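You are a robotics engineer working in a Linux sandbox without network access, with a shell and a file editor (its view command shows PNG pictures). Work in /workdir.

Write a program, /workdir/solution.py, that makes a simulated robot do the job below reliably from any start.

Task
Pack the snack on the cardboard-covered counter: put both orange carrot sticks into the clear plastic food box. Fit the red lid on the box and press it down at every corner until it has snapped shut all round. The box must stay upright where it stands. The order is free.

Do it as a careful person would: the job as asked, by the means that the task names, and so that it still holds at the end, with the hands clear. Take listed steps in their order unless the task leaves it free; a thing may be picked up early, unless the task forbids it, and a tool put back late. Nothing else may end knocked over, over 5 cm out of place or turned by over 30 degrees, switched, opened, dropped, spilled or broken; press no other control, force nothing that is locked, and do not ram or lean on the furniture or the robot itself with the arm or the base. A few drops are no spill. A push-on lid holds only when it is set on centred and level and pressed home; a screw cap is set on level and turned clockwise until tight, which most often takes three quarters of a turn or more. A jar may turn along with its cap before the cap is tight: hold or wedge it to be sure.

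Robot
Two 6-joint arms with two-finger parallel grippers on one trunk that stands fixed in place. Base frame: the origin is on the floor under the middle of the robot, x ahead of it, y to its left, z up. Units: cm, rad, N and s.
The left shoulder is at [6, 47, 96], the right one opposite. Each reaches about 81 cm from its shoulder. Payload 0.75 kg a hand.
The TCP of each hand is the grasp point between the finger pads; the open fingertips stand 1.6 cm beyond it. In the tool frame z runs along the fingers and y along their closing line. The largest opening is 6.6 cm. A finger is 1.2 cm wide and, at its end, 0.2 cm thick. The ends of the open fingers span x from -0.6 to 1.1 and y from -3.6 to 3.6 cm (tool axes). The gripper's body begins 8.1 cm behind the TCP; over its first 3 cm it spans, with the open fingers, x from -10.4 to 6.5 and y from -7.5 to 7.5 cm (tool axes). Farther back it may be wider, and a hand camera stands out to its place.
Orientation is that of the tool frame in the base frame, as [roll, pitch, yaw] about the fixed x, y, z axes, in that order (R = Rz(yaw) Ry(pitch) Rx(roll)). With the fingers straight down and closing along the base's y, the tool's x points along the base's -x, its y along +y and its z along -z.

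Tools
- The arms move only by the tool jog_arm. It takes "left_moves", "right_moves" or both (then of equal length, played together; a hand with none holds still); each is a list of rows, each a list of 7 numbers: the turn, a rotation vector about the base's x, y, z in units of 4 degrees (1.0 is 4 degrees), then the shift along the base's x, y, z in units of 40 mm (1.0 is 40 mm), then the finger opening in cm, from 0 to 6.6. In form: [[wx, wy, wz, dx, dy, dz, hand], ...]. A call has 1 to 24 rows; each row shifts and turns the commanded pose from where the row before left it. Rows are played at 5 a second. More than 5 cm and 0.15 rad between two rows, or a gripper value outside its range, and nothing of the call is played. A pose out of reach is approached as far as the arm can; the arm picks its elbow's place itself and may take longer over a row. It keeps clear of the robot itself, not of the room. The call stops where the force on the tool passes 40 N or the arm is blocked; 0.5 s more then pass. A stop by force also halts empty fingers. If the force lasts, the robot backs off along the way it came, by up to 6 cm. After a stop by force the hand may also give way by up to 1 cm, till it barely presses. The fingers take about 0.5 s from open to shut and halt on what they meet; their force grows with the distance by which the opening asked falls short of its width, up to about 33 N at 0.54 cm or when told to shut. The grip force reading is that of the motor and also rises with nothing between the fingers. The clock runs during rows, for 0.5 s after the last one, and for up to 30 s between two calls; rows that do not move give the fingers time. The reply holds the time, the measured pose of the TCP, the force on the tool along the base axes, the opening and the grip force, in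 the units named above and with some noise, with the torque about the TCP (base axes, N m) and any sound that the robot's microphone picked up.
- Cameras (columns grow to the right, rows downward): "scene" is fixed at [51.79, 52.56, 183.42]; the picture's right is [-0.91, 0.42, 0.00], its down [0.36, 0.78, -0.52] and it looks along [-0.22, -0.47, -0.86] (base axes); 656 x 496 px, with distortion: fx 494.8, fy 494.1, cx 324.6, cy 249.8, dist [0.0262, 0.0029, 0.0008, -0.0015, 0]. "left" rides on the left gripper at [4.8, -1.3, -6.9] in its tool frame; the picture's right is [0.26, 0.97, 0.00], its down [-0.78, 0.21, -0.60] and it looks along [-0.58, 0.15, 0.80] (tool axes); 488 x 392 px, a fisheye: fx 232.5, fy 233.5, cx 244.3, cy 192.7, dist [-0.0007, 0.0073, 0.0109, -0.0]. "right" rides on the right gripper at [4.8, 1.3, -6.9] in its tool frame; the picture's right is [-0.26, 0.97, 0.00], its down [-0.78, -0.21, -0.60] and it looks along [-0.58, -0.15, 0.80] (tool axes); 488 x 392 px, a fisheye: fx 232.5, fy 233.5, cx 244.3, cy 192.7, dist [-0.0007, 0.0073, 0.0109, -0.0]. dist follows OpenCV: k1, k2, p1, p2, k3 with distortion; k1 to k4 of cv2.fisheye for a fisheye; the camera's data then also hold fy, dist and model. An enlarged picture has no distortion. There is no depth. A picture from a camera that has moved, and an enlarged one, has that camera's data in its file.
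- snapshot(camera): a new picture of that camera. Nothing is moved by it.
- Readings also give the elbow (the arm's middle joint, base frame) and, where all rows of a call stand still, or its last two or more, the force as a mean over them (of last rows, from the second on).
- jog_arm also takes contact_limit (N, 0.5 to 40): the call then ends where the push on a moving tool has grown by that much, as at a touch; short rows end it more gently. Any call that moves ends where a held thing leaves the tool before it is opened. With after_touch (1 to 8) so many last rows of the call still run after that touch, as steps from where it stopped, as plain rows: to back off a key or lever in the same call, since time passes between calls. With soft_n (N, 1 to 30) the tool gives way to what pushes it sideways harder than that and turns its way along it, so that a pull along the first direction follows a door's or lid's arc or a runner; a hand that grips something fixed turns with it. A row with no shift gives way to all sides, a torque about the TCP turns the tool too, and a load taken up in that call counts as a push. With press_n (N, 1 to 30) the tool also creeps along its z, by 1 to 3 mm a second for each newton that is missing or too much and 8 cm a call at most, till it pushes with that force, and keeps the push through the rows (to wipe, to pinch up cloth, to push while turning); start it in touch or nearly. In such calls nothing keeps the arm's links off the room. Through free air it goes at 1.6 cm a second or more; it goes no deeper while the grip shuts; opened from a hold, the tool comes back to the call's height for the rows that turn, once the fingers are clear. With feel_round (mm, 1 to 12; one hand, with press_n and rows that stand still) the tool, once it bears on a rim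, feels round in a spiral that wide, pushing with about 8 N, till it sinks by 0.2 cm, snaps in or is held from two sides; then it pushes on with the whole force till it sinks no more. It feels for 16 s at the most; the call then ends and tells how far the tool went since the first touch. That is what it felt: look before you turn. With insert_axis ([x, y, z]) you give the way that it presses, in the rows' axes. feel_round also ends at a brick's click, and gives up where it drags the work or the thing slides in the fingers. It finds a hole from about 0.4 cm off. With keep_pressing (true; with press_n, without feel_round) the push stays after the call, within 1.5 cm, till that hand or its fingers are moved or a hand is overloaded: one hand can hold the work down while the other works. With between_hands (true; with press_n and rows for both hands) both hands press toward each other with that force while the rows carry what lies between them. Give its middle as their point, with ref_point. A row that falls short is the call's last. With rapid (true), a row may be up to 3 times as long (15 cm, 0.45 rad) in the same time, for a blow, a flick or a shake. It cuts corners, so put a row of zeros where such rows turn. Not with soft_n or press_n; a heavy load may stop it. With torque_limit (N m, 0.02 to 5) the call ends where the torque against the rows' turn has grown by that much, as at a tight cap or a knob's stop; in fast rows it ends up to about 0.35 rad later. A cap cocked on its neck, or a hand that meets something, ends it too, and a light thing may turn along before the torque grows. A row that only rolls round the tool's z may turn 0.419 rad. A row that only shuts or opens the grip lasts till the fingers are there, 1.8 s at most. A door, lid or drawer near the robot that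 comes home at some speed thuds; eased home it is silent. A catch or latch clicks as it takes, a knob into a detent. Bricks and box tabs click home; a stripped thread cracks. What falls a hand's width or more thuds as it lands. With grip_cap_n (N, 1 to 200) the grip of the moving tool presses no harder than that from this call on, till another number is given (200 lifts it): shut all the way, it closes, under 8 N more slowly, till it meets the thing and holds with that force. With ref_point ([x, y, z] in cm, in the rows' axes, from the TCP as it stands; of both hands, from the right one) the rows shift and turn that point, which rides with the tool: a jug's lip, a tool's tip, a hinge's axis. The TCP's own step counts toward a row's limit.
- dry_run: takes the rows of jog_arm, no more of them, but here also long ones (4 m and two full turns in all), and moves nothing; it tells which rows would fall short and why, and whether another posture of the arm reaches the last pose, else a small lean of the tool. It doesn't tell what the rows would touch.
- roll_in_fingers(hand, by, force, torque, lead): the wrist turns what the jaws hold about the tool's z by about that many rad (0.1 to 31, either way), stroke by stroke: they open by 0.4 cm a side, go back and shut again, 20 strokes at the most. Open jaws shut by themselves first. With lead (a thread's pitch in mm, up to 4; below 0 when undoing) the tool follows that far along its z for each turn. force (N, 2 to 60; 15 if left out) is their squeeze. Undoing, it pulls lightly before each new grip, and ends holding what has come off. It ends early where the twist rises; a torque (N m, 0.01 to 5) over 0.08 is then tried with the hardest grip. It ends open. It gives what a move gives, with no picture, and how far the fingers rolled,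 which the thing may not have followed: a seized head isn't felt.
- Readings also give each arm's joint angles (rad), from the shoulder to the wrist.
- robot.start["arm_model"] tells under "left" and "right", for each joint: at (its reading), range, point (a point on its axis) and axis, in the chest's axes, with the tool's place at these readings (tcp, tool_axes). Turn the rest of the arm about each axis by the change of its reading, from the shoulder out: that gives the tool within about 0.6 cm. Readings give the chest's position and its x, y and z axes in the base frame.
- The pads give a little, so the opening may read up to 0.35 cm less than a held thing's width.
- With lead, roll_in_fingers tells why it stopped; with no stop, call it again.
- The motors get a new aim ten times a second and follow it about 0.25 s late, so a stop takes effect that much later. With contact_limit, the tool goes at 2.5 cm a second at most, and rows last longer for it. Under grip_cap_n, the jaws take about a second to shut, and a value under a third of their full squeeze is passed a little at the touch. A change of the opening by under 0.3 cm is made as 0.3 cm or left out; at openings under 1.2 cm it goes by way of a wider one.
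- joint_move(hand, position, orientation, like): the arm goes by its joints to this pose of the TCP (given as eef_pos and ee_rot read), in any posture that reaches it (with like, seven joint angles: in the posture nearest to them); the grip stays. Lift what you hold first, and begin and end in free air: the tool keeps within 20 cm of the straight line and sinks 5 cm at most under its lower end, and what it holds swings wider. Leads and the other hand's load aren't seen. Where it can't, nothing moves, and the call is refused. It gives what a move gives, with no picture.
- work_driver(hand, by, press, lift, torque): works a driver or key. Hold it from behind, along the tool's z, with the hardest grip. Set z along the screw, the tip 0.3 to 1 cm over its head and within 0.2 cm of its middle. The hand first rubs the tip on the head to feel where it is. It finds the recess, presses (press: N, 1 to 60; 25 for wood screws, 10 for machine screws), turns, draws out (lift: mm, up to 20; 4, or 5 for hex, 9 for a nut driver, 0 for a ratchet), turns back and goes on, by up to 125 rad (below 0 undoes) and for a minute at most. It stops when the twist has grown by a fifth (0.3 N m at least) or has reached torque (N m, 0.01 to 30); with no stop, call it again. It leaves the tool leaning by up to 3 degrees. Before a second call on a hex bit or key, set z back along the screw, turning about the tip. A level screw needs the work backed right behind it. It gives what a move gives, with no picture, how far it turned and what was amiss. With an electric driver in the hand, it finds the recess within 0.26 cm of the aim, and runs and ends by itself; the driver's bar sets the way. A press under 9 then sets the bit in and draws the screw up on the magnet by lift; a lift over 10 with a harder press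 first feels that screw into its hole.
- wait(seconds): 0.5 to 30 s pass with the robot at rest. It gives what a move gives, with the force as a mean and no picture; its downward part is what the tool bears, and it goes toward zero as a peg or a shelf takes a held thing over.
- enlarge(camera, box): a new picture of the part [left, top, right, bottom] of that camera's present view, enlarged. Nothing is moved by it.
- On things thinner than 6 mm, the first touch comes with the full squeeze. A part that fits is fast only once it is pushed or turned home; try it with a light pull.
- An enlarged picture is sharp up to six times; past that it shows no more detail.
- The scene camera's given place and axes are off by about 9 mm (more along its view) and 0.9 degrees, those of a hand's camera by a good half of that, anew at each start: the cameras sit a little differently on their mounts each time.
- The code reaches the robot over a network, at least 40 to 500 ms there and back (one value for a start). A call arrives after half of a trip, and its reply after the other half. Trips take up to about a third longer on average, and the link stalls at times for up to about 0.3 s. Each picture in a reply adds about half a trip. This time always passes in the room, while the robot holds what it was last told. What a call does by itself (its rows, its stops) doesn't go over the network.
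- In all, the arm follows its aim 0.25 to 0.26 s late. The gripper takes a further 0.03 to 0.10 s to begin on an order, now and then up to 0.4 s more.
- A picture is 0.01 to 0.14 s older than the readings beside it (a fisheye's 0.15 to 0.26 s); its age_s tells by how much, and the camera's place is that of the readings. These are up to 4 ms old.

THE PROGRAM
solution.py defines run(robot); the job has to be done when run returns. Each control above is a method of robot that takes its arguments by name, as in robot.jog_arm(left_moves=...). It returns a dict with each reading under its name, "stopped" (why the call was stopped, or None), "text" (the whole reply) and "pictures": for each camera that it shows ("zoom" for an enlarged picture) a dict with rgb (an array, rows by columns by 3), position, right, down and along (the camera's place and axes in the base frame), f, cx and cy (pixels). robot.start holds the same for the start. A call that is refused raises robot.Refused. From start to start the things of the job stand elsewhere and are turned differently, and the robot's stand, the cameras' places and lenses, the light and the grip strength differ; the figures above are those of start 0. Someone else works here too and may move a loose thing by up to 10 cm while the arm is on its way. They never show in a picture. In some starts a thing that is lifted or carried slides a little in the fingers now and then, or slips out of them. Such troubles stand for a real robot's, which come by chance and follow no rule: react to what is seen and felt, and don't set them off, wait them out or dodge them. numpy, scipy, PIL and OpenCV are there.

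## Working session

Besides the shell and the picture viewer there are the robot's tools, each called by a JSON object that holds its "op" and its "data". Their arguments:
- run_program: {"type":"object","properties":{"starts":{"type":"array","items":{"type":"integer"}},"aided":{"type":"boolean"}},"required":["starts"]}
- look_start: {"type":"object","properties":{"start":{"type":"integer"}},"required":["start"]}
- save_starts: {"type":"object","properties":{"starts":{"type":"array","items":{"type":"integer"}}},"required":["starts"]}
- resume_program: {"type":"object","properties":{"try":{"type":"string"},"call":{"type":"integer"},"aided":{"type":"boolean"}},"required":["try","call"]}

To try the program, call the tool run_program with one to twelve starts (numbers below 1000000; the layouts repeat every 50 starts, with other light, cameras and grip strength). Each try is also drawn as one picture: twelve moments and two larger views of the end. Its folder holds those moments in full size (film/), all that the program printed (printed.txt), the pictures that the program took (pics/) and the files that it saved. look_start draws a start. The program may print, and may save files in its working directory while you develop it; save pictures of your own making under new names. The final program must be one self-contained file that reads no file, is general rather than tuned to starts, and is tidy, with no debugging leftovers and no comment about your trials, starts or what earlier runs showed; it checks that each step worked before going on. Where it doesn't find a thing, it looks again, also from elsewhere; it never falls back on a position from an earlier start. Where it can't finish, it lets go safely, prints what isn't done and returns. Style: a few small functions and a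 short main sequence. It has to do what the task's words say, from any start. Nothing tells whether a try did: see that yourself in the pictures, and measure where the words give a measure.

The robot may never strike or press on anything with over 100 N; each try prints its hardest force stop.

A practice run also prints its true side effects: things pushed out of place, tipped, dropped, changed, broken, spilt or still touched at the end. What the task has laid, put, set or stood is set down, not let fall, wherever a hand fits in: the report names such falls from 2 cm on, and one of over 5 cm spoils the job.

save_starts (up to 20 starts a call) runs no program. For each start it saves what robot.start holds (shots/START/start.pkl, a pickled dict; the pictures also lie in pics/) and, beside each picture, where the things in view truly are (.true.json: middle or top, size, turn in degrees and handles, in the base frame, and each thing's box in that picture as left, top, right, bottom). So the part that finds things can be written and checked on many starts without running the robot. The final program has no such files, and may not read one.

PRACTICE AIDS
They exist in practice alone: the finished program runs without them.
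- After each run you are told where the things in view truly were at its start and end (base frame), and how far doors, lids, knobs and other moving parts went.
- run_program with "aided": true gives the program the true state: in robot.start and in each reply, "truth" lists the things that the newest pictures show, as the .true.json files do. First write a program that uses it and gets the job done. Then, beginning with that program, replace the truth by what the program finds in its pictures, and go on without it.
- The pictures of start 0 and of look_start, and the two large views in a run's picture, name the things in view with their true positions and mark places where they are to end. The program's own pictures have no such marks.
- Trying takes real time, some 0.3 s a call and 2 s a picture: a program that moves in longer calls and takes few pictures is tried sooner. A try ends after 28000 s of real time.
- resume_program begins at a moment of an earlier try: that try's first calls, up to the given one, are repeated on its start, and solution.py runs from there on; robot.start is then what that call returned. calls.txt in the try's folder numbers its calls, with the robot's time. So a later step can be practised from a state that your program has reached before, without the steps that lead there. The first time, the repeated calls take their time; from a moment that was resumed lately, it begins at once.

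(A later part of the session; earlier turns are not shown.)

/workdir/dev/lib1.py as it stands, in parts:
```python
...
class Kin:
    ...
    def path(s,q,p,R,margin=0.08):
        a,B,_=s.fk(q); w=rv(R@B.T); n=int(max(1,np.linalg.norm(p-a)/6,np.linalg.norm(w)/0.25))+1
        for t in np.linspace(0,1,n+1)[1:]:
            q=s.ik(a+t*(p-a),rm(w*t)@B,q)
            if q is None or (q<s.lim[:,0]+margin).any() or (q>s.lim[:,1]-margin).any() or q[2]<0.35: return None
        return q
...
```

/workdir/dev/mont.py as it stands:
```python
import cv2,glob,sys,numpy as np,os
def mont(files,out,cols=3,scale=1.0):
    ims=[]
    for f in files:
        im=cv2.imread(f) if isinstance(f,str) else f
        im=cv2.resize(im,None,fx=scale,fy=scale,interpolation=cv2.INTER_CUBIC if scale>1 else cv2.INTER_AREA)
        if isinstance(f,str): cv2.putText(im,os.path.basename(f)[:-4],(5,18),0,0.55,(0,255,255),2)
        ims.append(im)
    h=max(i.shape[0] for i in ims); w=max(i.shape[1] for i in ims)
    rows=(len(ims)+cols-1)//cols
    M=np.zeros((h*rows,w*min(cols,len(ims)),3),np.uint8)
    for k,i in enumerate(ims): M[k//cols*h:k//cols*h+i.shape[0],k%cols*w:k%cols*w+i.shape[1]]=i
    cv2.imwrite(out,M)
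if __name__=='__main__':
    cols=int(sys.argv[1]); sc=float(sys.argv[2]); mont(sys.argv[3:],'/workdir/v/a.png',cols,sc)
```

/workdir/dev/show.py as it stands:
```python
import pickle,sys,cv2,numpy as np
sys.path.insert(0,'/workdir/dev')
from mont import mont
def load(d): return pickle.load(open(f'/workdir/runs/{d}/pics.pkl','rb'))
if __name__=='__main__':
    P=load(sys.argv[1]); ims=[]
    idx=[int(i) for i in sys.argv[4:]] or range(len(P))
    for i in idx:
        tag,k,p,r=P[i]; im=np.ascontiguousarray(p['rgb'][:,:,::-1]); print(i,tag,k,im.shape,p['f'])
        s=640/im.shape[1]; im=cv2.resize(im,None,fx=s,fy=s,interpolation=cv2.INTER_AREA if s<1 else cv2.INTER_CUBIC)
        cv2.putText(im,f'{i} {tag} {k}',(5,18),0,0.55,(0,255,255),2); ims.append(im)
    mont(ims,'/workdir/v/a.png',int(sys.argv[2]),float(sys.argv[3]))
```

View /workdir/v/a.png

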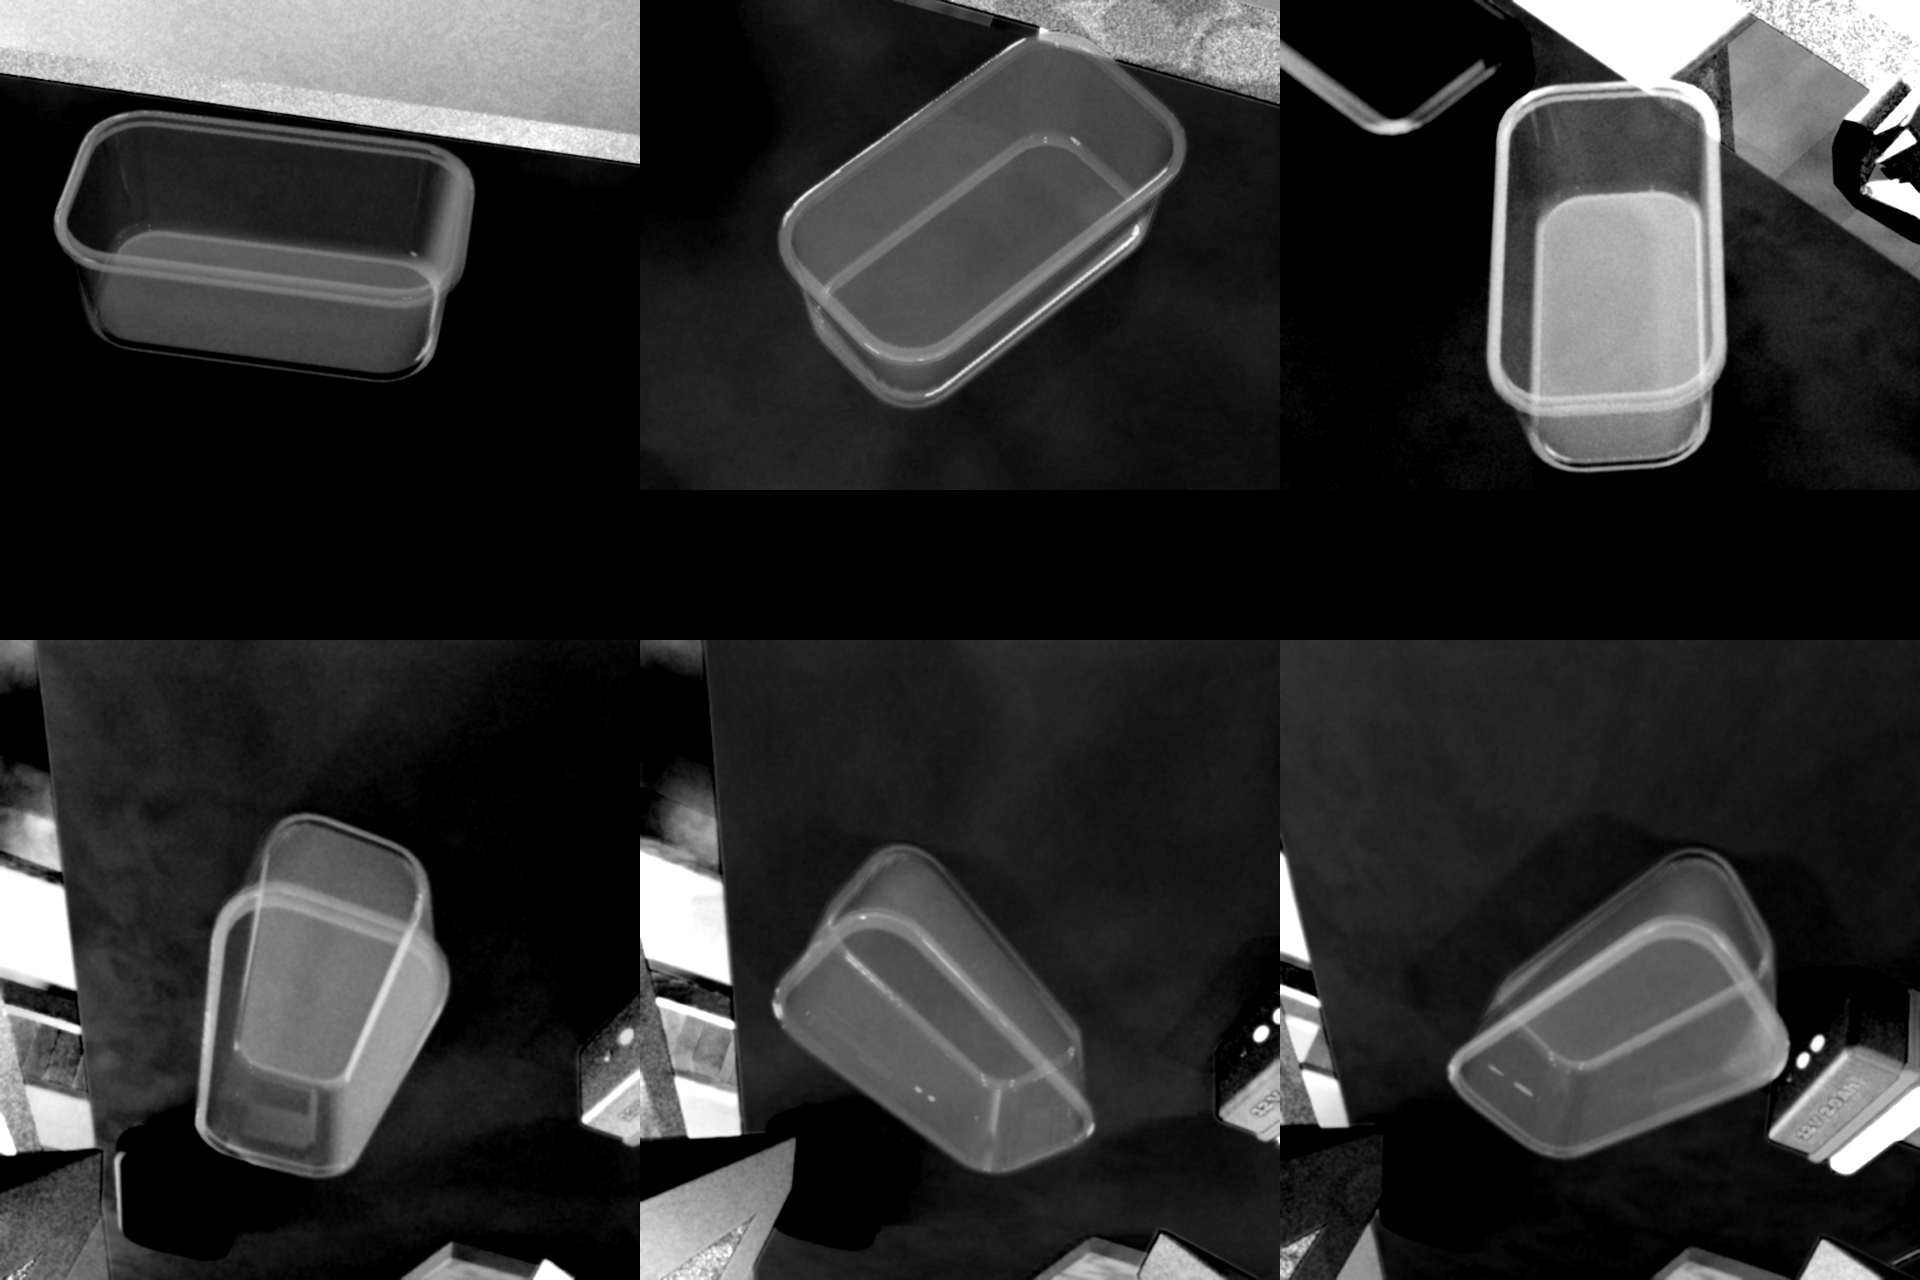

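```bash
mkdir -p /workdir/src && cd /workdir && cat > dev/vis0.py <<'E'
import numpy as np, cv2
from scipy.spatial.transform import Rotation
np.set_printoptions(precision=2,suppress=True,linewidth=200)
def pose(position=(0,0,0),rotation=np.eye(3)):
    T=np.eye(4); T[:3,:3]=rotation; T[:3,3]=position; return T
def shift(x=0,y=0,z=0): return pose((x,y,z))
def turn(axis,deg): return pose(rotation=Rotation.from_euler(axis,deg,degrees=True).as_matrix())
def twist(v): return pose(v[:3],cv2.Rodrigues(np.array(v[3:],float))[0])
def apply(T,P): return P@T[:3,:3].T+T[:3,3]
inv=np.linalg.inv
def ring(half_length,half_width,radius,z,n=6):
    a=np.linspace(0,np.pi/2,n); q=np.c_[half_length-radius+radius*np.cos(a),half_width-radius+radius*np.sin(a),np.full(n,z)]
    return np.vstack([q*[sx,sy,1] for sx in (1,-1) for sy in (1,-1)])
class View:
    def __init__(s,pic):
        s.pic=pic; s.rgb=cv2.GaussianBlur(pic['rgb'].astype(np.float32),(0,0),0.8)
        R=Rotation.from_matrix(np.c_[pic['right'],pic['down'],pic['along']]).as_matrix()
        s.pose=pose(pic['position'],R)
        r,g,b=s.rgb.transpose(2,0,1)+8
        s.pale=b/r; s.red=np.clip(1-g/r,0,1)
    def pixels(s,P):
        x,y,z=P.T; p=s.pic; k=p.get('dist',np.zeros(5))
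        if p.get('model')=='fisheye':
            r=np.hypot(x,y)+1e-9; t=np.arctan2(r,z); m=t*(1+k[0]*t**2+k[1]*t**4+k[2]*t**6+k[3]*t**8)/r; x,y=x*m,y*m
        else:
            z=np.maximum(z,1e-3); x,y=x/z,y/z; r=x*x+y*y; m=1+k[0]*r+k[1]*r*r+k[4]*r**3
            x,y=x*m+2*k[2]*x*y+k[3]*(r+2*x*x),y*m+k[2]*(r+2*y*y)+2*k[3]*x*y
        return np.c_[p['cx']+p['f']*x,p['cy']+p.get('fy',p['f'])*y]
    def project(s,P): return s.pixels(apply(inv(s.pose),P))
def sample(img,uv):
    uv=uv.astype(np.float32)
    return cv2.remap(img,uv[...,0],uv[...,1],cv2.INTER_LINEAR,borderMode=cv2.BORDER_CONSTANT,borderValue=np.nan)
def outline(parts,T,clear=False,spacing=0.25):
    """silhouette points and tangents in object frame; T = object in camera"""
    flat=lambda P:(lambda C:(C[:,:2]/np.maximum(C[:,2:],0.5)*1000).astype(np.float32))(apply(T,P))
    hulls=[P[cv2.convexHull(flat(P),returnPoints=False)[:,0]] for P in parts]
    X,D=[],[]
    for i,H in enumerate(hulls):
        step=np.roll(H,-1,0)-H; s=np.r_[0,np.cumsum(np.linalg.norm(step,axis=1))]
        at=np.arange(0,s[-1],spacing); k=np.searchsorted(s,at,'right')-1
        d=step[k]/np.diff(s)[k,None]; x=H[k]+d*(at-s[k])[:,None]
        keep=np.ones(len(x),bool)
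        for j,G in enumerate(hulls):
            if j<i or (j>i and not clear):
                g=flat(G); keep&=np.array([cv2.pointPolygonTest(g,(float(u),float(v)),False)<0 for u,v in flat(x)])
        X.append(x[keep]); D.append(d[keep])
    return np.vstack(X),np.vstack(D)
def edges(view,img,parts,T,reach,clear,contrast):
    C=inv(view.pose)@T; X,D=outline(parts,C,clear)
    uv=view.pixels(apply(C,X)); t=view.pixels(apply(C,X+0.01*D))-uv; t/=np.linalg.norm(t,axis=1)[:,None]+1e-12
    n=np.c_[t[:,1],-t[:,0]]
    scale=view.pic['f']/np.linalg.norm(C[:3,3])
    r=int(max(3,reach*scale))+2; o=np.arange(-r,r+1)
    prof=np.mean([sample(img,(uv+a*t)[:,None]+o[None,:,None]*n[:,None]) for a in (-1.5,0,1.5)],0)
    g=np.nan_to_num(prof[:,:-2]-prof[:,2:])
    peak=(g[:,1:-1]>=g[:,:-2])&(g[:,1:-1]>g[:,2:])
    sc=np.minimum(g[:,1:-1]/contrast,1+0.1*np.log1p(np.maximum(g[:,1:-1],0)/contrast))*peak*np.exp(-0.5*(o[2:-2]/r)**2)
    k=sc.argmax(1); i=np.arange(len(k)); a,b,c=g[i,k],g[i,k+1],g[i,k+2]
    off=o[2:-2][k]+0.5*(a-c)/np.minimum(a-2*b+c,-1e-9)
    w=np.clip(b/contrast,0,1)*(sc[i,k]>0.25)
    return X,uv+n*(off*(w>0))[:,None],n,w,scale
def fit(views,chan,parts,T,clear,contrast,prior=(3,3,3,.2,.2,.2),reaches=(1.5,1.5,1,1,.6,.6,.3,.3,.2,.15)):
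    T0=T
    for reach in reaches:
        E=[edges(v,getattr(v,chan),parts,T,reach,clear,contrast) for v in views]
        def res(T): return np.concatenate([((v.project(apply(T,X))-uv)*n).sum(1)/s for v,(X,uv,n,w,s) in zip(views,E)])
        w=np.concatenate([e[3] for e in E])
        for it in range(4):
            r=res(T); J=np.array([(res(T@twist(d))-r)/1e-4 for d in np.eye(6)*1e-4]).T
            W=w/(1+(r/(0.25*reach))**2)/(reach)**2
            D=inv(T0)@T; d0=np.r_[D[:3,3],cv2.Rodrigues(D[:3,:3])[0].ravel()]; L=1/np.array(prior)**2
            T=T@twist(-np.linalg.solve(J.T@(W[:,None]*J)+np.diag(L),J.T@(W*r)+L*d0))
    r=res(T)
    return T,np.mean((np.abs(r)<0.08)&(w>0.3)),E,r
def lid_parts(p):
    L,Wd,r,i0,i1,z1,z2,zb,ib,fx,fy,fz0,fz1,ft=p
    body=np.vstack([ring(L-i,Wd-i,r-i,z) for z,i in ((0,i0),(-z1,i1),(-z2,0),(-zb,ib))])
    flap=np.array([[x,y,z] for x in (fx-ft,fx) for y in (-fy,fy) for z in (-fz0,-fz1)])
    return [body,flap,flap*[-1,1,1]]
LIDP=np.array([8.5,4.9,2.3,0.5,0.15,0.15,0.5,1.7,0,8.7,2.65,0.7,2.7,0.2])
def box_parts(p):
    L,Wd,r,t,i1,i2,r2,i3,z3=p
    return [np.vstack([ring(L,Wd,r,0),ring(L,Wd,r,-t)]),np.vstack([ring(L-i1,Wd-i1,r-i1,-t),ring(L-i2,Wd-i2,r2,-z3),ring(L-i2-i3,Wd-i2-i3,r2-i3,-6.1)])]
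BOXP=np.array([8.1,4.5,2.0,0.3,0.4,0.9,1.5,0.2,5.8])
def draw(v,parts,T,E=None,clear=False,up=1.5):
    im=cv2.resize(np.ascontiguousarray(v.pic['rgb'][:,:,::-1]),None,fx=up,fy=up,interpolation=cv2.INTER_CUBIC)
    X,D=outline(parts,inv(v.pose)@T,clear)
    for u in v.project(apply(T,X)): cv2.circle(im,tuple(np.round(((u+.5)*up-.5)*16).astype(int)),16,(0,255,0),-1,cv2.LINE_AA,4)
    if E is not None:
        for u,w in zip(E[1],E[3]):
            if w>0.3: cv2.circle(im,tuple(np.round(((u+.5)*up-.5)*16).astype(int)),12,(255,0,0),-1,cv2.LINE_AA,4)
    return im
def show6(T): return np.r_[T[:3,3],Rotation.from_matrix(T[:3,:3]).as_euler('xyz',degrees=True)]
E
cat > dev/t1.py <<'E'
import sys; sys.path.insert(0,'dev')
from show import *; from vis0 import *
import time
def th(r,n): return [x for x in r['truth'] if x['name']==n][0]
ims=[];B=[]
for d in ['011_start10','011_start4','011_start20','011_start22']:
    P=load(d)
    for i,(tag,k,p,r) in enumerate(P):
        if tag=='box':
            v=View(p); b=th(r,'food box'); T0=shift(*b['centre'][:2],97.6)@turn('z',b['yaw'])
            t=time.time(); T,q,E,res=fit([v],'pale',box_parts(BOXP),T0,True,0.02,reaches=(2.5,2.5,2,1.5,1.5,1,1,.6,.6,.3,.3,.2,.15))
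            print(d,i,k,show6(inv(T0)@T),q,time.time()-t); B.append((d,i,T))
            if k=='zoom': ims.append(draw(v,box_parts(BOXP),T,E[0],True,1))
mont(ims,'v/a.png',3,1); pickle.dump(B,open('dev/B.pkl','wb'))
E
python3 dev/t1.py
```

```text
011_start10 3 left [-0.44 -0.52  0.87  0.12 -1.96  0.03] 0.6284584980237155 0.12798452377319336
011_start10 4 zoom [-0.32 -0.42  0.76 -0.67 -2.17  0.38] 0.6600790513833992 0.12270975112915039
011_start10 5 zoom [ 2.15 -0.4  -1.23 -0.76 -1.62 -0.26] 0.735191637630662 0.14362597465515137
011_start4 1 left [-0.57  1.35 -1.12  2.15  0.17 -0.66] 0.6622073578595318 0.1127011775970459
011_start4 2 zoom [-0.67  1.34 -1.1   1.88 -0.02 -1.16] 0.782608695652174 0.1281731128692627
011_start4 3 zoom [-0.48 -2.53  3.94 13.67 -0.59 -1.29] 0.6498194945848376 0.1446058750152588
011_start20 1 left [ 0.09  0.41 -0.99  3.31 -0.75 -0.22] 0.49498327759197325 0.10707545280456543
011_start20 2 zoom [-0.18  0.23 -0.57  2.02 -0.07  0.26] 0.7142857142857143 0.12326455116271973
011_start20 3 zoom [-0.61  0.16 -0.34  0.04  0.12 -0.82] 0.7804878048780488 0.13279390335083008
011_start22 1 left [ 0.22  0.06 -1.25 20.51 -0.54 -2.98] 0.4852459016393443 0.10649704933166504
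011_start22 2 zoom [-0.22 -2.11 -2.45  5.12  0.37 -3.42] 0.36577181208053694 0.12384772300720215
011_start22 3 zoom [ 1.29  0.47 -0.67 -1.23  0.22 -0.45] 0.7154150197628458 0.13501429557800293
```

View /workdir/v/a.png

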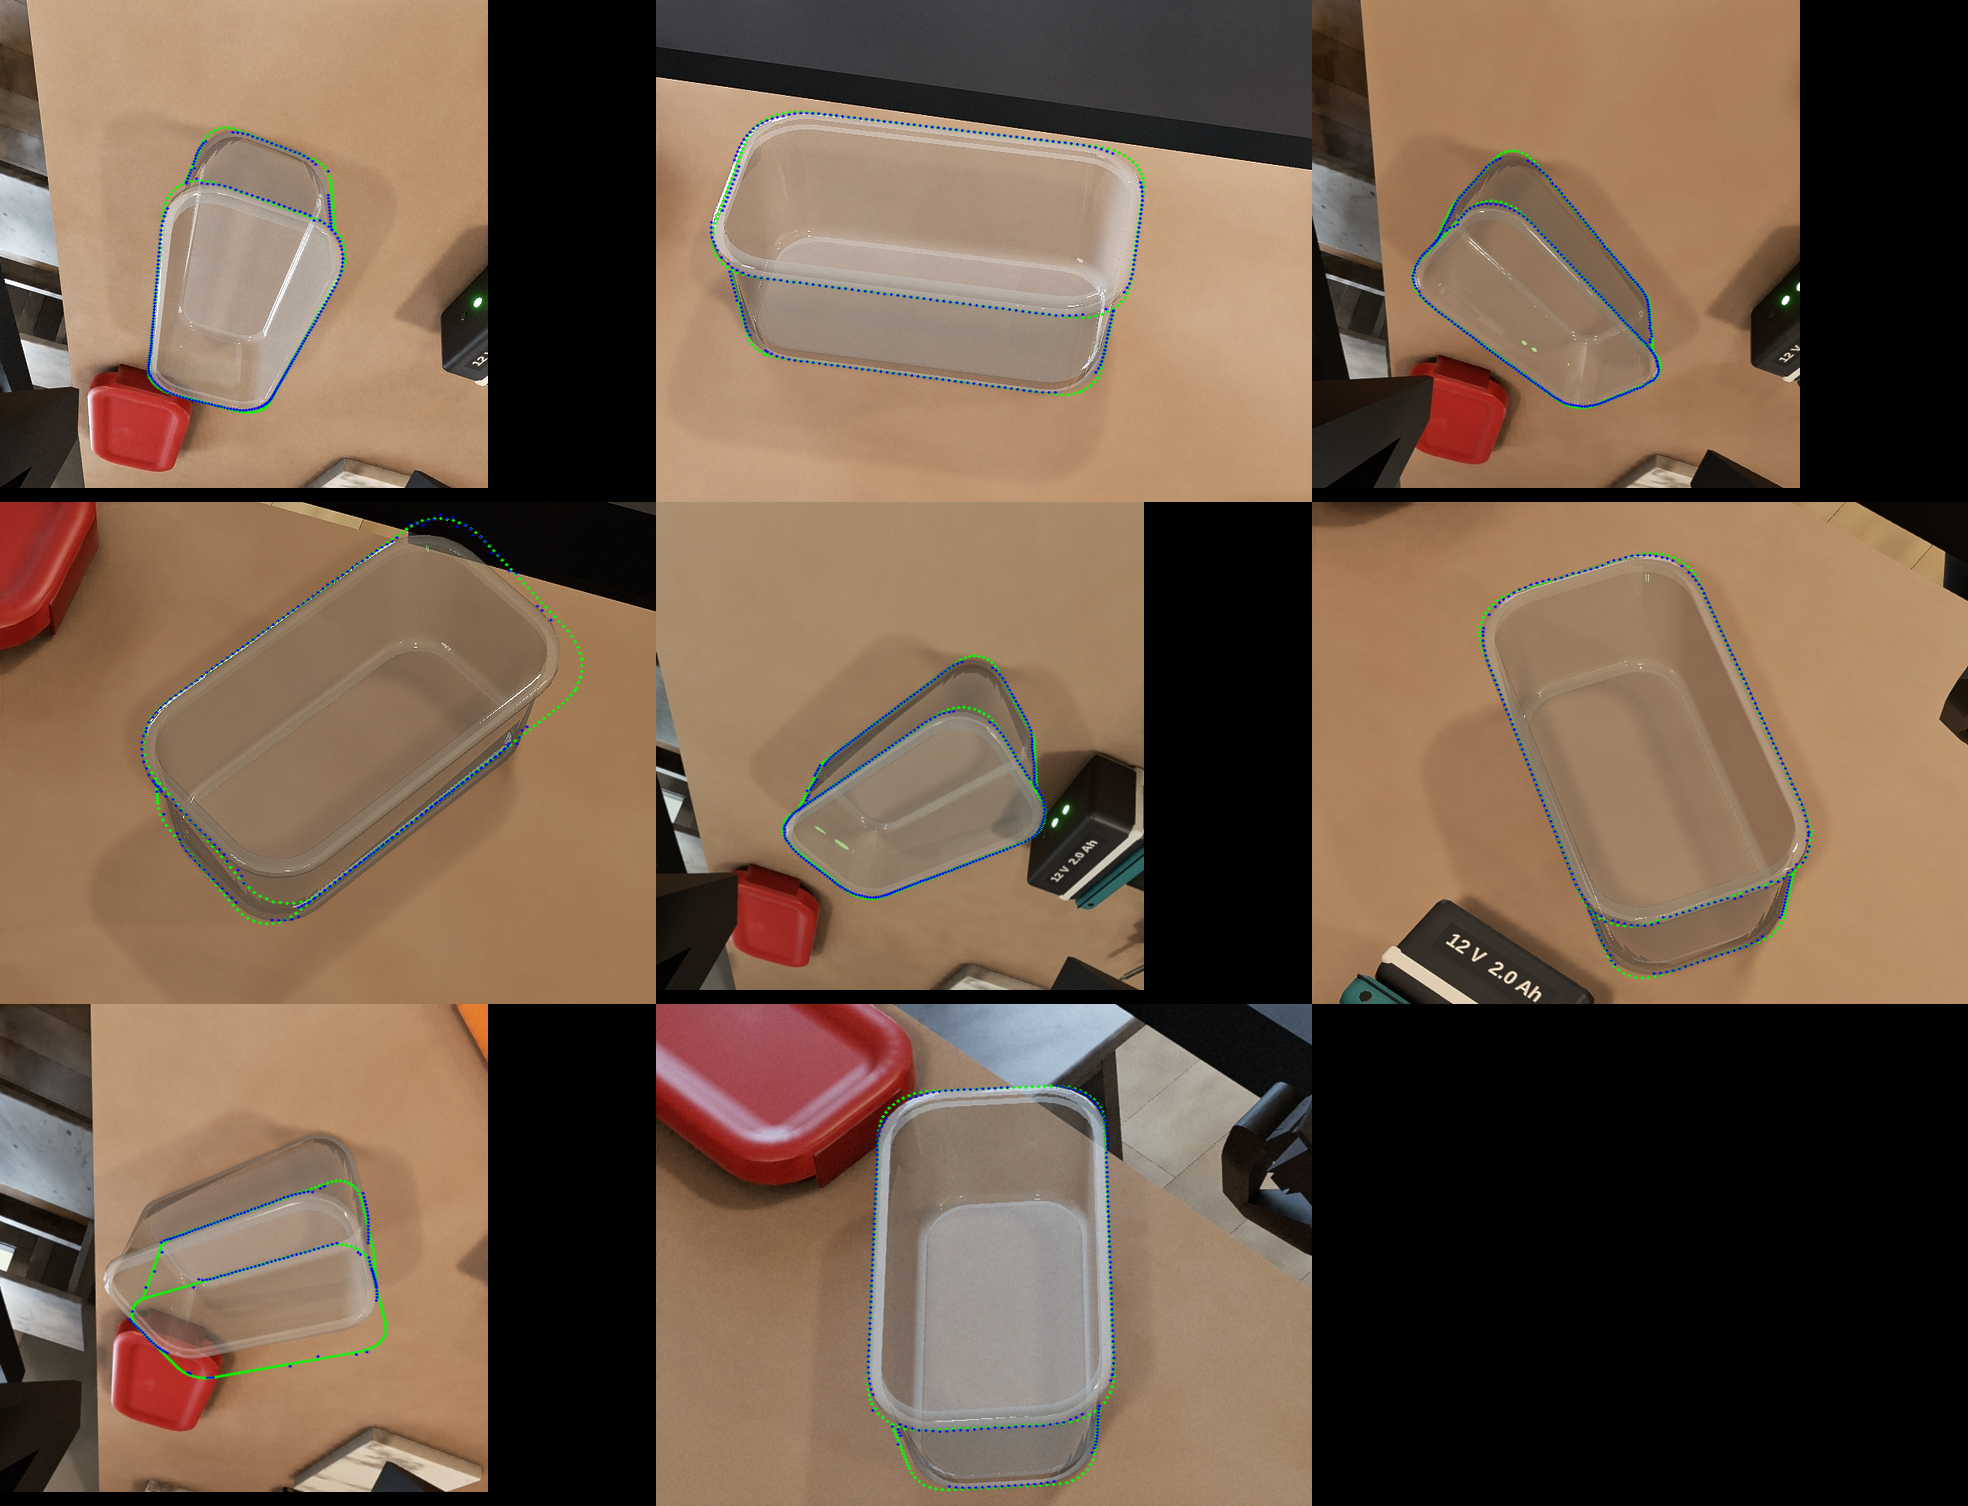

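```bash
cd /workdir && cat >> dev/vis0.py <<'E'
CELL=0.2
def plan_view(view,img,centre,half,z):
    xs=centre[0]+np.arange(-half[0],half[0],CELL); ys=centre[1]+np.arange(-half[1],half[1],CELL)
    G=np.stack([*np.meshgrid(xs,ys),np.full((len(ys),len(xs)),z)],-1)
    blur=0.4*CELL*view.pic['f']/np.linalg.norm(view.pose[:3,3]-[*centre[:2],z])
    return sample(cv2.GaussianBlur(img,(0,0),blur),view.project(G.reshape(-1,3)).reshape(len(ys),len(xs),2)),G
def rim_candidates(view,centre,half,yaws,count=4):
    m=50
    img,G=plan_view(view,view.pale,centre,np.add(half,m*CELL),97.45)
    img=cv2.GaussianBlur(img,(0,0),0.8)
    gy,gx=np.nan_to_num(np.gradient(img)); norm=np.sqrt(gx**2+gy**2+0.005**2); gx,gy=gx/norm,gy/norm
    X,D=outline([ring(8.1,4.5,2.3,0)],shift(z=50),spacing=0.7); N=np.c_[D[:,1],-D[:,0],D[:,2]]
    h,w=img.shape; S=np.zeros((len(yaws),h-2*m,w-2*m),np.float32)
    for s,yaw in zip(S,yaws):
        R=turn('z',yaw)
        for (i,j,_),n in zip(np.round(apply(R,X)/CELL).astype(int)+m,apply(R,N)):
            part=np.s_[j:j+h-2*m,i:i+w-2*m]
            s+=np.maximum(-n[0]*gx[part]-n[1]*gy[part],0)**2
    out=[]
    for _ in range(count):
        k,j,i=np.unravel_index(S.argmax(),S.shape); out.append((shift(*G[j+m,i+m,:2],97.6)@turn('z',yaws[k]),S.max()/len(X)))
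        S[max(0,k-2):k+3,max(0,j-4):j+5,max(0,i-4):i+5]=0
    return out
E
cat > dev/calib.py <<'E'
import sys; sys.path.insert(0,'dev')
from show import *; from vis0 import *
from scipy.spatial import cKDTree
def th(r,n): return [x for x in r['truth'] if x['name']==n][0]
def calibrate(data,mk,p,free,chan,clear,contrast,sig,rounds=(0.5,0.4,0.3,0.2,0.2,0.15)):
    p0=p.copy(); p=p.copy()
    for reach in rounds:
        H=np.zeros((len(free),)*2); g=np.zeros(len(free)); qs=[]
        for d in data:
            v=d[0]; T,q,E,_=fit([v],chan,mk(p),d[1],clear,contrast,reaches=(reach,reach)); d[1]=T; qs.append(q)
            X,uv,n,w,s=E[0]
            def res(p,T):
                Y,D=outline(mk(p),inv(v.pose)@T,clear,0.05); a=v.project(apply(T,Y)); t=v.project(apply(T,Y+.01*D))-a; t/=np.linalg.norm(t,axis=1)[:,None]
                k=cKDTree(a).query(uv)[1]; return ((a[k]-uv)*np.c_[t[k,1],-t[k,0]]).sum(1)/s
            r=res(p,T); Jp=np.array([(res(p+0.02*np.eye(len(p))[i],T)-res(p-0.02*np.eye(len(p))[i],T))/0.04 for i in free]).T; Jp=np.clip(Jp,-2,2)
            Jt=np.array([(res(p,T@twist(e))-r)/1e-4 for e in np.eye(6)*1e-4]).T; Jt=np.clip(Jt,-15,15)
            W=np.sqrt(w/(1+(r/(0.3*reach))**2))/0.1; A=Jt*W[:,None]; Bm=Jp*W[:,None]; rr=r*W
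            Pm=np.linalg.inv(A.T@A+np.diag([.1,.1,.1,25,25,25])); Bm2=Bm-A@(Pm@(A.T@Bm))
            H+=Bm.T@Bm2; g+=Bm2.T@rr
        L=np.eye(len(free))/sig**2
        p[free]-=np.linalg.solve(H+L,g+L@(p-p0)[free]); print(np.round(p,3),'q %.2f'%np.mean(qs),np.sqrt(np.diag(np.linalg.inv(H+L))))
    return p
if __name__=='__main__':
    data=[]
    BOXP[2]=2.3; BOXP[6]=1.9
    for d in ['011_start10','011_start4','011_start20','011_start22']:
        for i,(tag,k,p,r) in enumerate(load(d)):
            if tag=='box' and k=='zoom':
                v=View(p); b=th(r,'food box'); T0=shift(*b['centre'][:2],97.6)@turn('z',b['yaw'])
                C=rim_candidates(v,b['centre'],(5,5),b['yaw']+np.arange(-12,13,3))
                F=[fit([v],'pale',box_parts(BOXP),T,True,0.02,reaches=(.8,.8,.6,.6,.3,.3,.2,.15)) for T,s in C]
                print(d,i,np.round([s for T,s in C],2),np.round([f[1] for f in F],2)); T=max(F,key=lambda f:f[1])[0]
                data.append([v,T,T0])
    p=calibrate(data,box_parts,BOXP,[1,2,3,4,5,6,7,8],'pale',True,0.02,0.2)
    for v,T,T0 in data: print(show6(inv(T0)@T))
    mont([draw(v,box_parts(p),T,None,True,1) for v,T,_ in data[:6]],'v/a.png',3,1)
E
python3 dev/calib.py
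```

```text
011_start10 4 [0.76 0.72 0.61 0.59] [0.65 0.85 0.52 0.46]
011_start10 5 [0.92 0.58 0.58 0.55] [0.9  0.91 0.91 0.89]
011_start4 2 [0.94 0.7  0.6  0.58] [0.93 0.93 0.93 0.92]
011_start4 3 [0.76 0.54 0.5  0.48] [0.75 0.68 0.76 0.8 ]
011_start20 2 [0.98 0.64 0.63 0.63] [0.84 0.35 0.84 0.51]
011_start20 3 [0.97 0.65 0.56 0.54] [0.91 0.67 0.92 0.91]
011_start22 2 [0.61 0.58 0.58 0.53] [0.58 0.42 0.36 0.81]
011_start22 3 [0.92 0.68 0.61 0.58] [0.91 0.58 0.91 0.5 ]
[8.1  4.47 2.46 0.34 0.36 0.91 2.11 0.28 5.64] q 0.88 [0.01 0.02 0.05 0.02 0.02 0.04 0.03 0.03]
[8.1  4.47 2.48 0.35 0.36 0.92 2.12 0.28 5.67] q 0.94 [0.01 0.02 0.02 0.02 0.01 0.03 0.02 0.03]
[8.1  4.47 2.48 0.35 0.37 0.91 2.12 0.3  5.66] q 0.94 [0.01 0.02 0.02 0.02 0.01 0.03 0.02 0.03]
[8.1  4.47 2.48 0.36 0.37 0.91 2.12 0.29 5.66] q 0.94 [0.01 0.02 0.03 0.02 0.01 0.03 0.03 0.03]
[8.1  4.47 2.49 0.35 0.37 0.91 2.12 0.3  5.65] q 0.94 [0.01 0.02 0.03 0.02 0.01 0.03 0.02 0.03]
[8.1  4.47 2.5  0.35 0.38 0.91 2.13 0.3  5.65] q 0.94 [0.01 0.02 0.04 0.02 0.02 0.03 0.03 0.03]
[-0.52 -0.42  0.96 -1.42 -1.63  0.12]
[ 2.07  0.33 -0.48  0.04 -1.57 -0.27]
[-0.53  1.08 -0.79  1.08 -0.17 -1.11]
[ 0.81 -0.42  0.71  3.92 -0.61 -1.45]
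[-0.4   0.03 -0.25  1.27  0.54  0.72]
[-1.17  0.31  0.48  0.37  0.06 -0.78]
[ 0.11  1.2  -1.77  2.02 -1.76 -1.67]
[ 1.77  0.52 -0.04 -0.24 -0.14 -0.42]
```

```bash
cd /workdir && sed -i 's/^BOXP=.*/BOXP=np.array([8.1,4.47,2.5,0.35,0.38,0.91,2.12,0.3,5.65])/' dev/vis0.py && cat > dev/t2.py <<'E'
import sys; sys.path.insert(0,'dev')
from calib import *
data=[]
LIDP[2]=2.8
for d in ['011_start10','011_start4','011_start22']:
    for i,(tag,k,p,r) in enumerate(load(d)):
        if tag in('hover','on','far','near'):
            v=View(p); b=th(r,'lid'); T0=shift(*np.add(b['centre'],[0,0,.85]))@turn('z',b['yaw'])
            T,q,E,_=fit([v],'red',lid_parts(LIDP),T0,False,0.12,reaches=(3,3,3,2,2,1.5,1,1,.6,.6,.3,.3,.2,.15))
            print(d,i,tag,k,show6(inv(T0)@T),b['tilt'],'%.2f'%q)
            if q>0.35: data.append([v,T,T0])
p=calibrate(data,lid_parts,LIDP,[1,2,3,4,5,6,7,8,9,10,11,12,13],'red',False,0.12,0.15)
for v,T,T0 in data: print(show6(inv(T0)@T))
mont([draw(v,lid_parts(p),T,None,False,1) for v,T,_ in data[:6]],'v/a.png',3,1)
E
python3 dev/t2.py
```

```text
011_start10 2 far right [ 1.19  0.79 -0.32  1.33 -0.64 -2.28] 0 0.73
011_start10 6 near right [ 0.96  0.89  0.03  1.3   0.43 -0.55] 0 0.65
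011_start10 7 hover zoom [-0.38 -0.3   1.12 -1.45 -0.99  0.87] 0 0.72
011_start10 8 hover zoom [ 2.29 -1.03 -1.53 -2.26 -1.85 -0.13] 0 0.77
011_start10 9 hover right [ 1.15  0.7   0.03 -0.78 -0.17 -0.82] 0 0.64
011_start10 10 on zoom [-0.38 -0.35  1.1  -1.25 -0.49  0.66] 0 0.71
011_start10 11 hover zoom [-0.44 -0.23  1.09 -2.32 -1.03  0.55] 1 0.73
011_start10 12 hover zoom [ 2.18 -0.41 -0.95 -2.07 -2.12 -0.14] 1 0.84
011_start10 13 on zoom [-0.47 -0.24  1.16 -1.15 -7.63  0.8 ] 7 0.75
011_start4 0 far right [ 2.02  1.05 -0.03  3.26 -4.82 -1.75] 0 0.74
011_start4 4 near right [ 1.64  0.95  0.15  2.03 -3.14  0.58] 0 0.66
011_start4 5 hover zoom [ 0.72 -1.2  -0.88 -4.86 -1.95 -0.11] 3 0.84
011_start4 6 hover zoom [-0.69  0.88  1.65 -4.14 -1.02 -0.69] 3 0.86
011_start4 7 hover right [ 0.55 -0.62 -0.57 -4.7  -2.14  3.2 ] 3 0.57
011_start4 8 on zoom [ 0.77 -1.32 -0.96 -3.06 -0.34 -0.47] 0 0.82
011_start22 0 far right [-0.22 -0.36 -1.02  1.21  2.07 -1.8 ] 0 0.60
011_start22 4 near right [ 1.02 -1.14 -0.42 -2.71  2.89 -0.86] 0 0.52
011_start22 5 hover zoom [-0.15  0.81 -1.86  4.87  6.21 -1.86] 9 0.73
011_start22 6 hover zoom [ 1.28  0.51 -0.46  0.67  4.65 -0.54] 9 0.77
011_start22 7 hover right [ 0.84 -0.37 -0.15  4.3   9.2  -1.72] 9 0.54
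011_start22 8 on zoom [ -0.31   0.87  -2.23 -11.01  -2.15  -1.01] 9 0.80
[8.5  4.85 2.8  0.53 0.17 0.12 0.47 1.94 0.01 8.64 2.57 0.66 2.79 0.14] q 0.69 [0.02 0.02 0.09 0.02 0.04 0.04 0.04 0.01 0.01 0.02 0.04 0.03 0.02]
[8.5  4.82 2.87 0.57 0.16 0.12 0.45 1.95 0.02 8.55 2.47 0.6  2.81 0.14] q 0.75 [0.02 0.02 0.1  0.02 0.03 0.04 0.03 0.01 0.02 0.02 0.03 0.03 0.02]
[8.5  4.81 2.93 0.53 0.16 0.11 0.44 1.93 0.03 8.49 2.44 0.62 2.82 0.15] q 0.79 [0.02 0.02 0.11 0.02 0.04 0.05 0.05 0.01 0.02 0.02 0.05 0.05 0.02]
[8.5  4.84 2.98 0.54 0.16 0.11 0.44 1.89 0.04 8.47 2.43 0.62 2.79 0.17] q 0.81 [0.02 0.02 0.11 0.02 0.03 0.04 0.04 0.01 0.02 0.02 0.05 0.05 0.03]
[8.5  4.85 3.01 0.52 0.15 0.1  0.41 1.86 0.03 8.47 2.44 0.65 2.77 0.19] q 0.81 [0.02 0.02 0.12 0.02 0.04 0.05 0.05 0.01 0.02 0.02 0.1  0.05 0.03]
[8.5  4.86 3.02 0.52 0.15 0.11 0.4  1.85 0.03 8.46 2.44 0.66 2.77 0.2 ] q 0.81 [0.02 0.02 0.11 0.03 0.04 0.05 0.04 0.02 0.02 0.02 0.09 0.04 0.03]
[ 1.04  0.97 -0.4   1.16 -1.26 -3.21]
[ 0.79  0.89  0.09  0.67 -0.22 -1.62]
[-0.68 -0.33  1.27 -1.81 -0.87  0.79]
[ 2.05 -0.7  -1.17 -1.35 -1.75 -0.31]
[ 0.81  0.73  0.06 -1.2  -1.19 -1.81]
[-0.67 -0.38  1.26 -1.56 -0.44  0.62]
[-0.74 -0.25  1.23 -2.63 -0.84  0.5 ]
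[ 1.93  0.59  0.04 -0.17 -1.71 -0.56]
[-0.77 -0.28  1.3  -1.43 -7.72  0.79]
[ 2.12  1.    0.05  2.48 -4.71 -1.7 ]
[ 1.46  1.04  0.16  1.77 -3.7  -0.25]
[ 0.41 -0.93 -0.57 -3.16 -1.62 -0.27]
[-0.11  1.37  2.72 -2.46 -1.45 -0.39]
[ 0.54 -0.67 -0.55 -4.88 -2.25  3.52]
[ 0.46 -1.03 -0.59 -1.24  0.19 -0.77]
[-0.14 -0.56 -0.83 -0.05  1.76 -2.29]
[ 0.05 -0.31 -0.87  0.37  2.4  -1.41]
[ 0.11  0.95 -1.65  6.08  5.98 -1.75]
[ 1.97  0.55  0.26  3.    4.16 -0.48]
[-0.13  0.37 -0.12  5.71  9.19 -2.02]
[-0.05  1.04 -1.96 -9.76 -2.71 -0.54]
```

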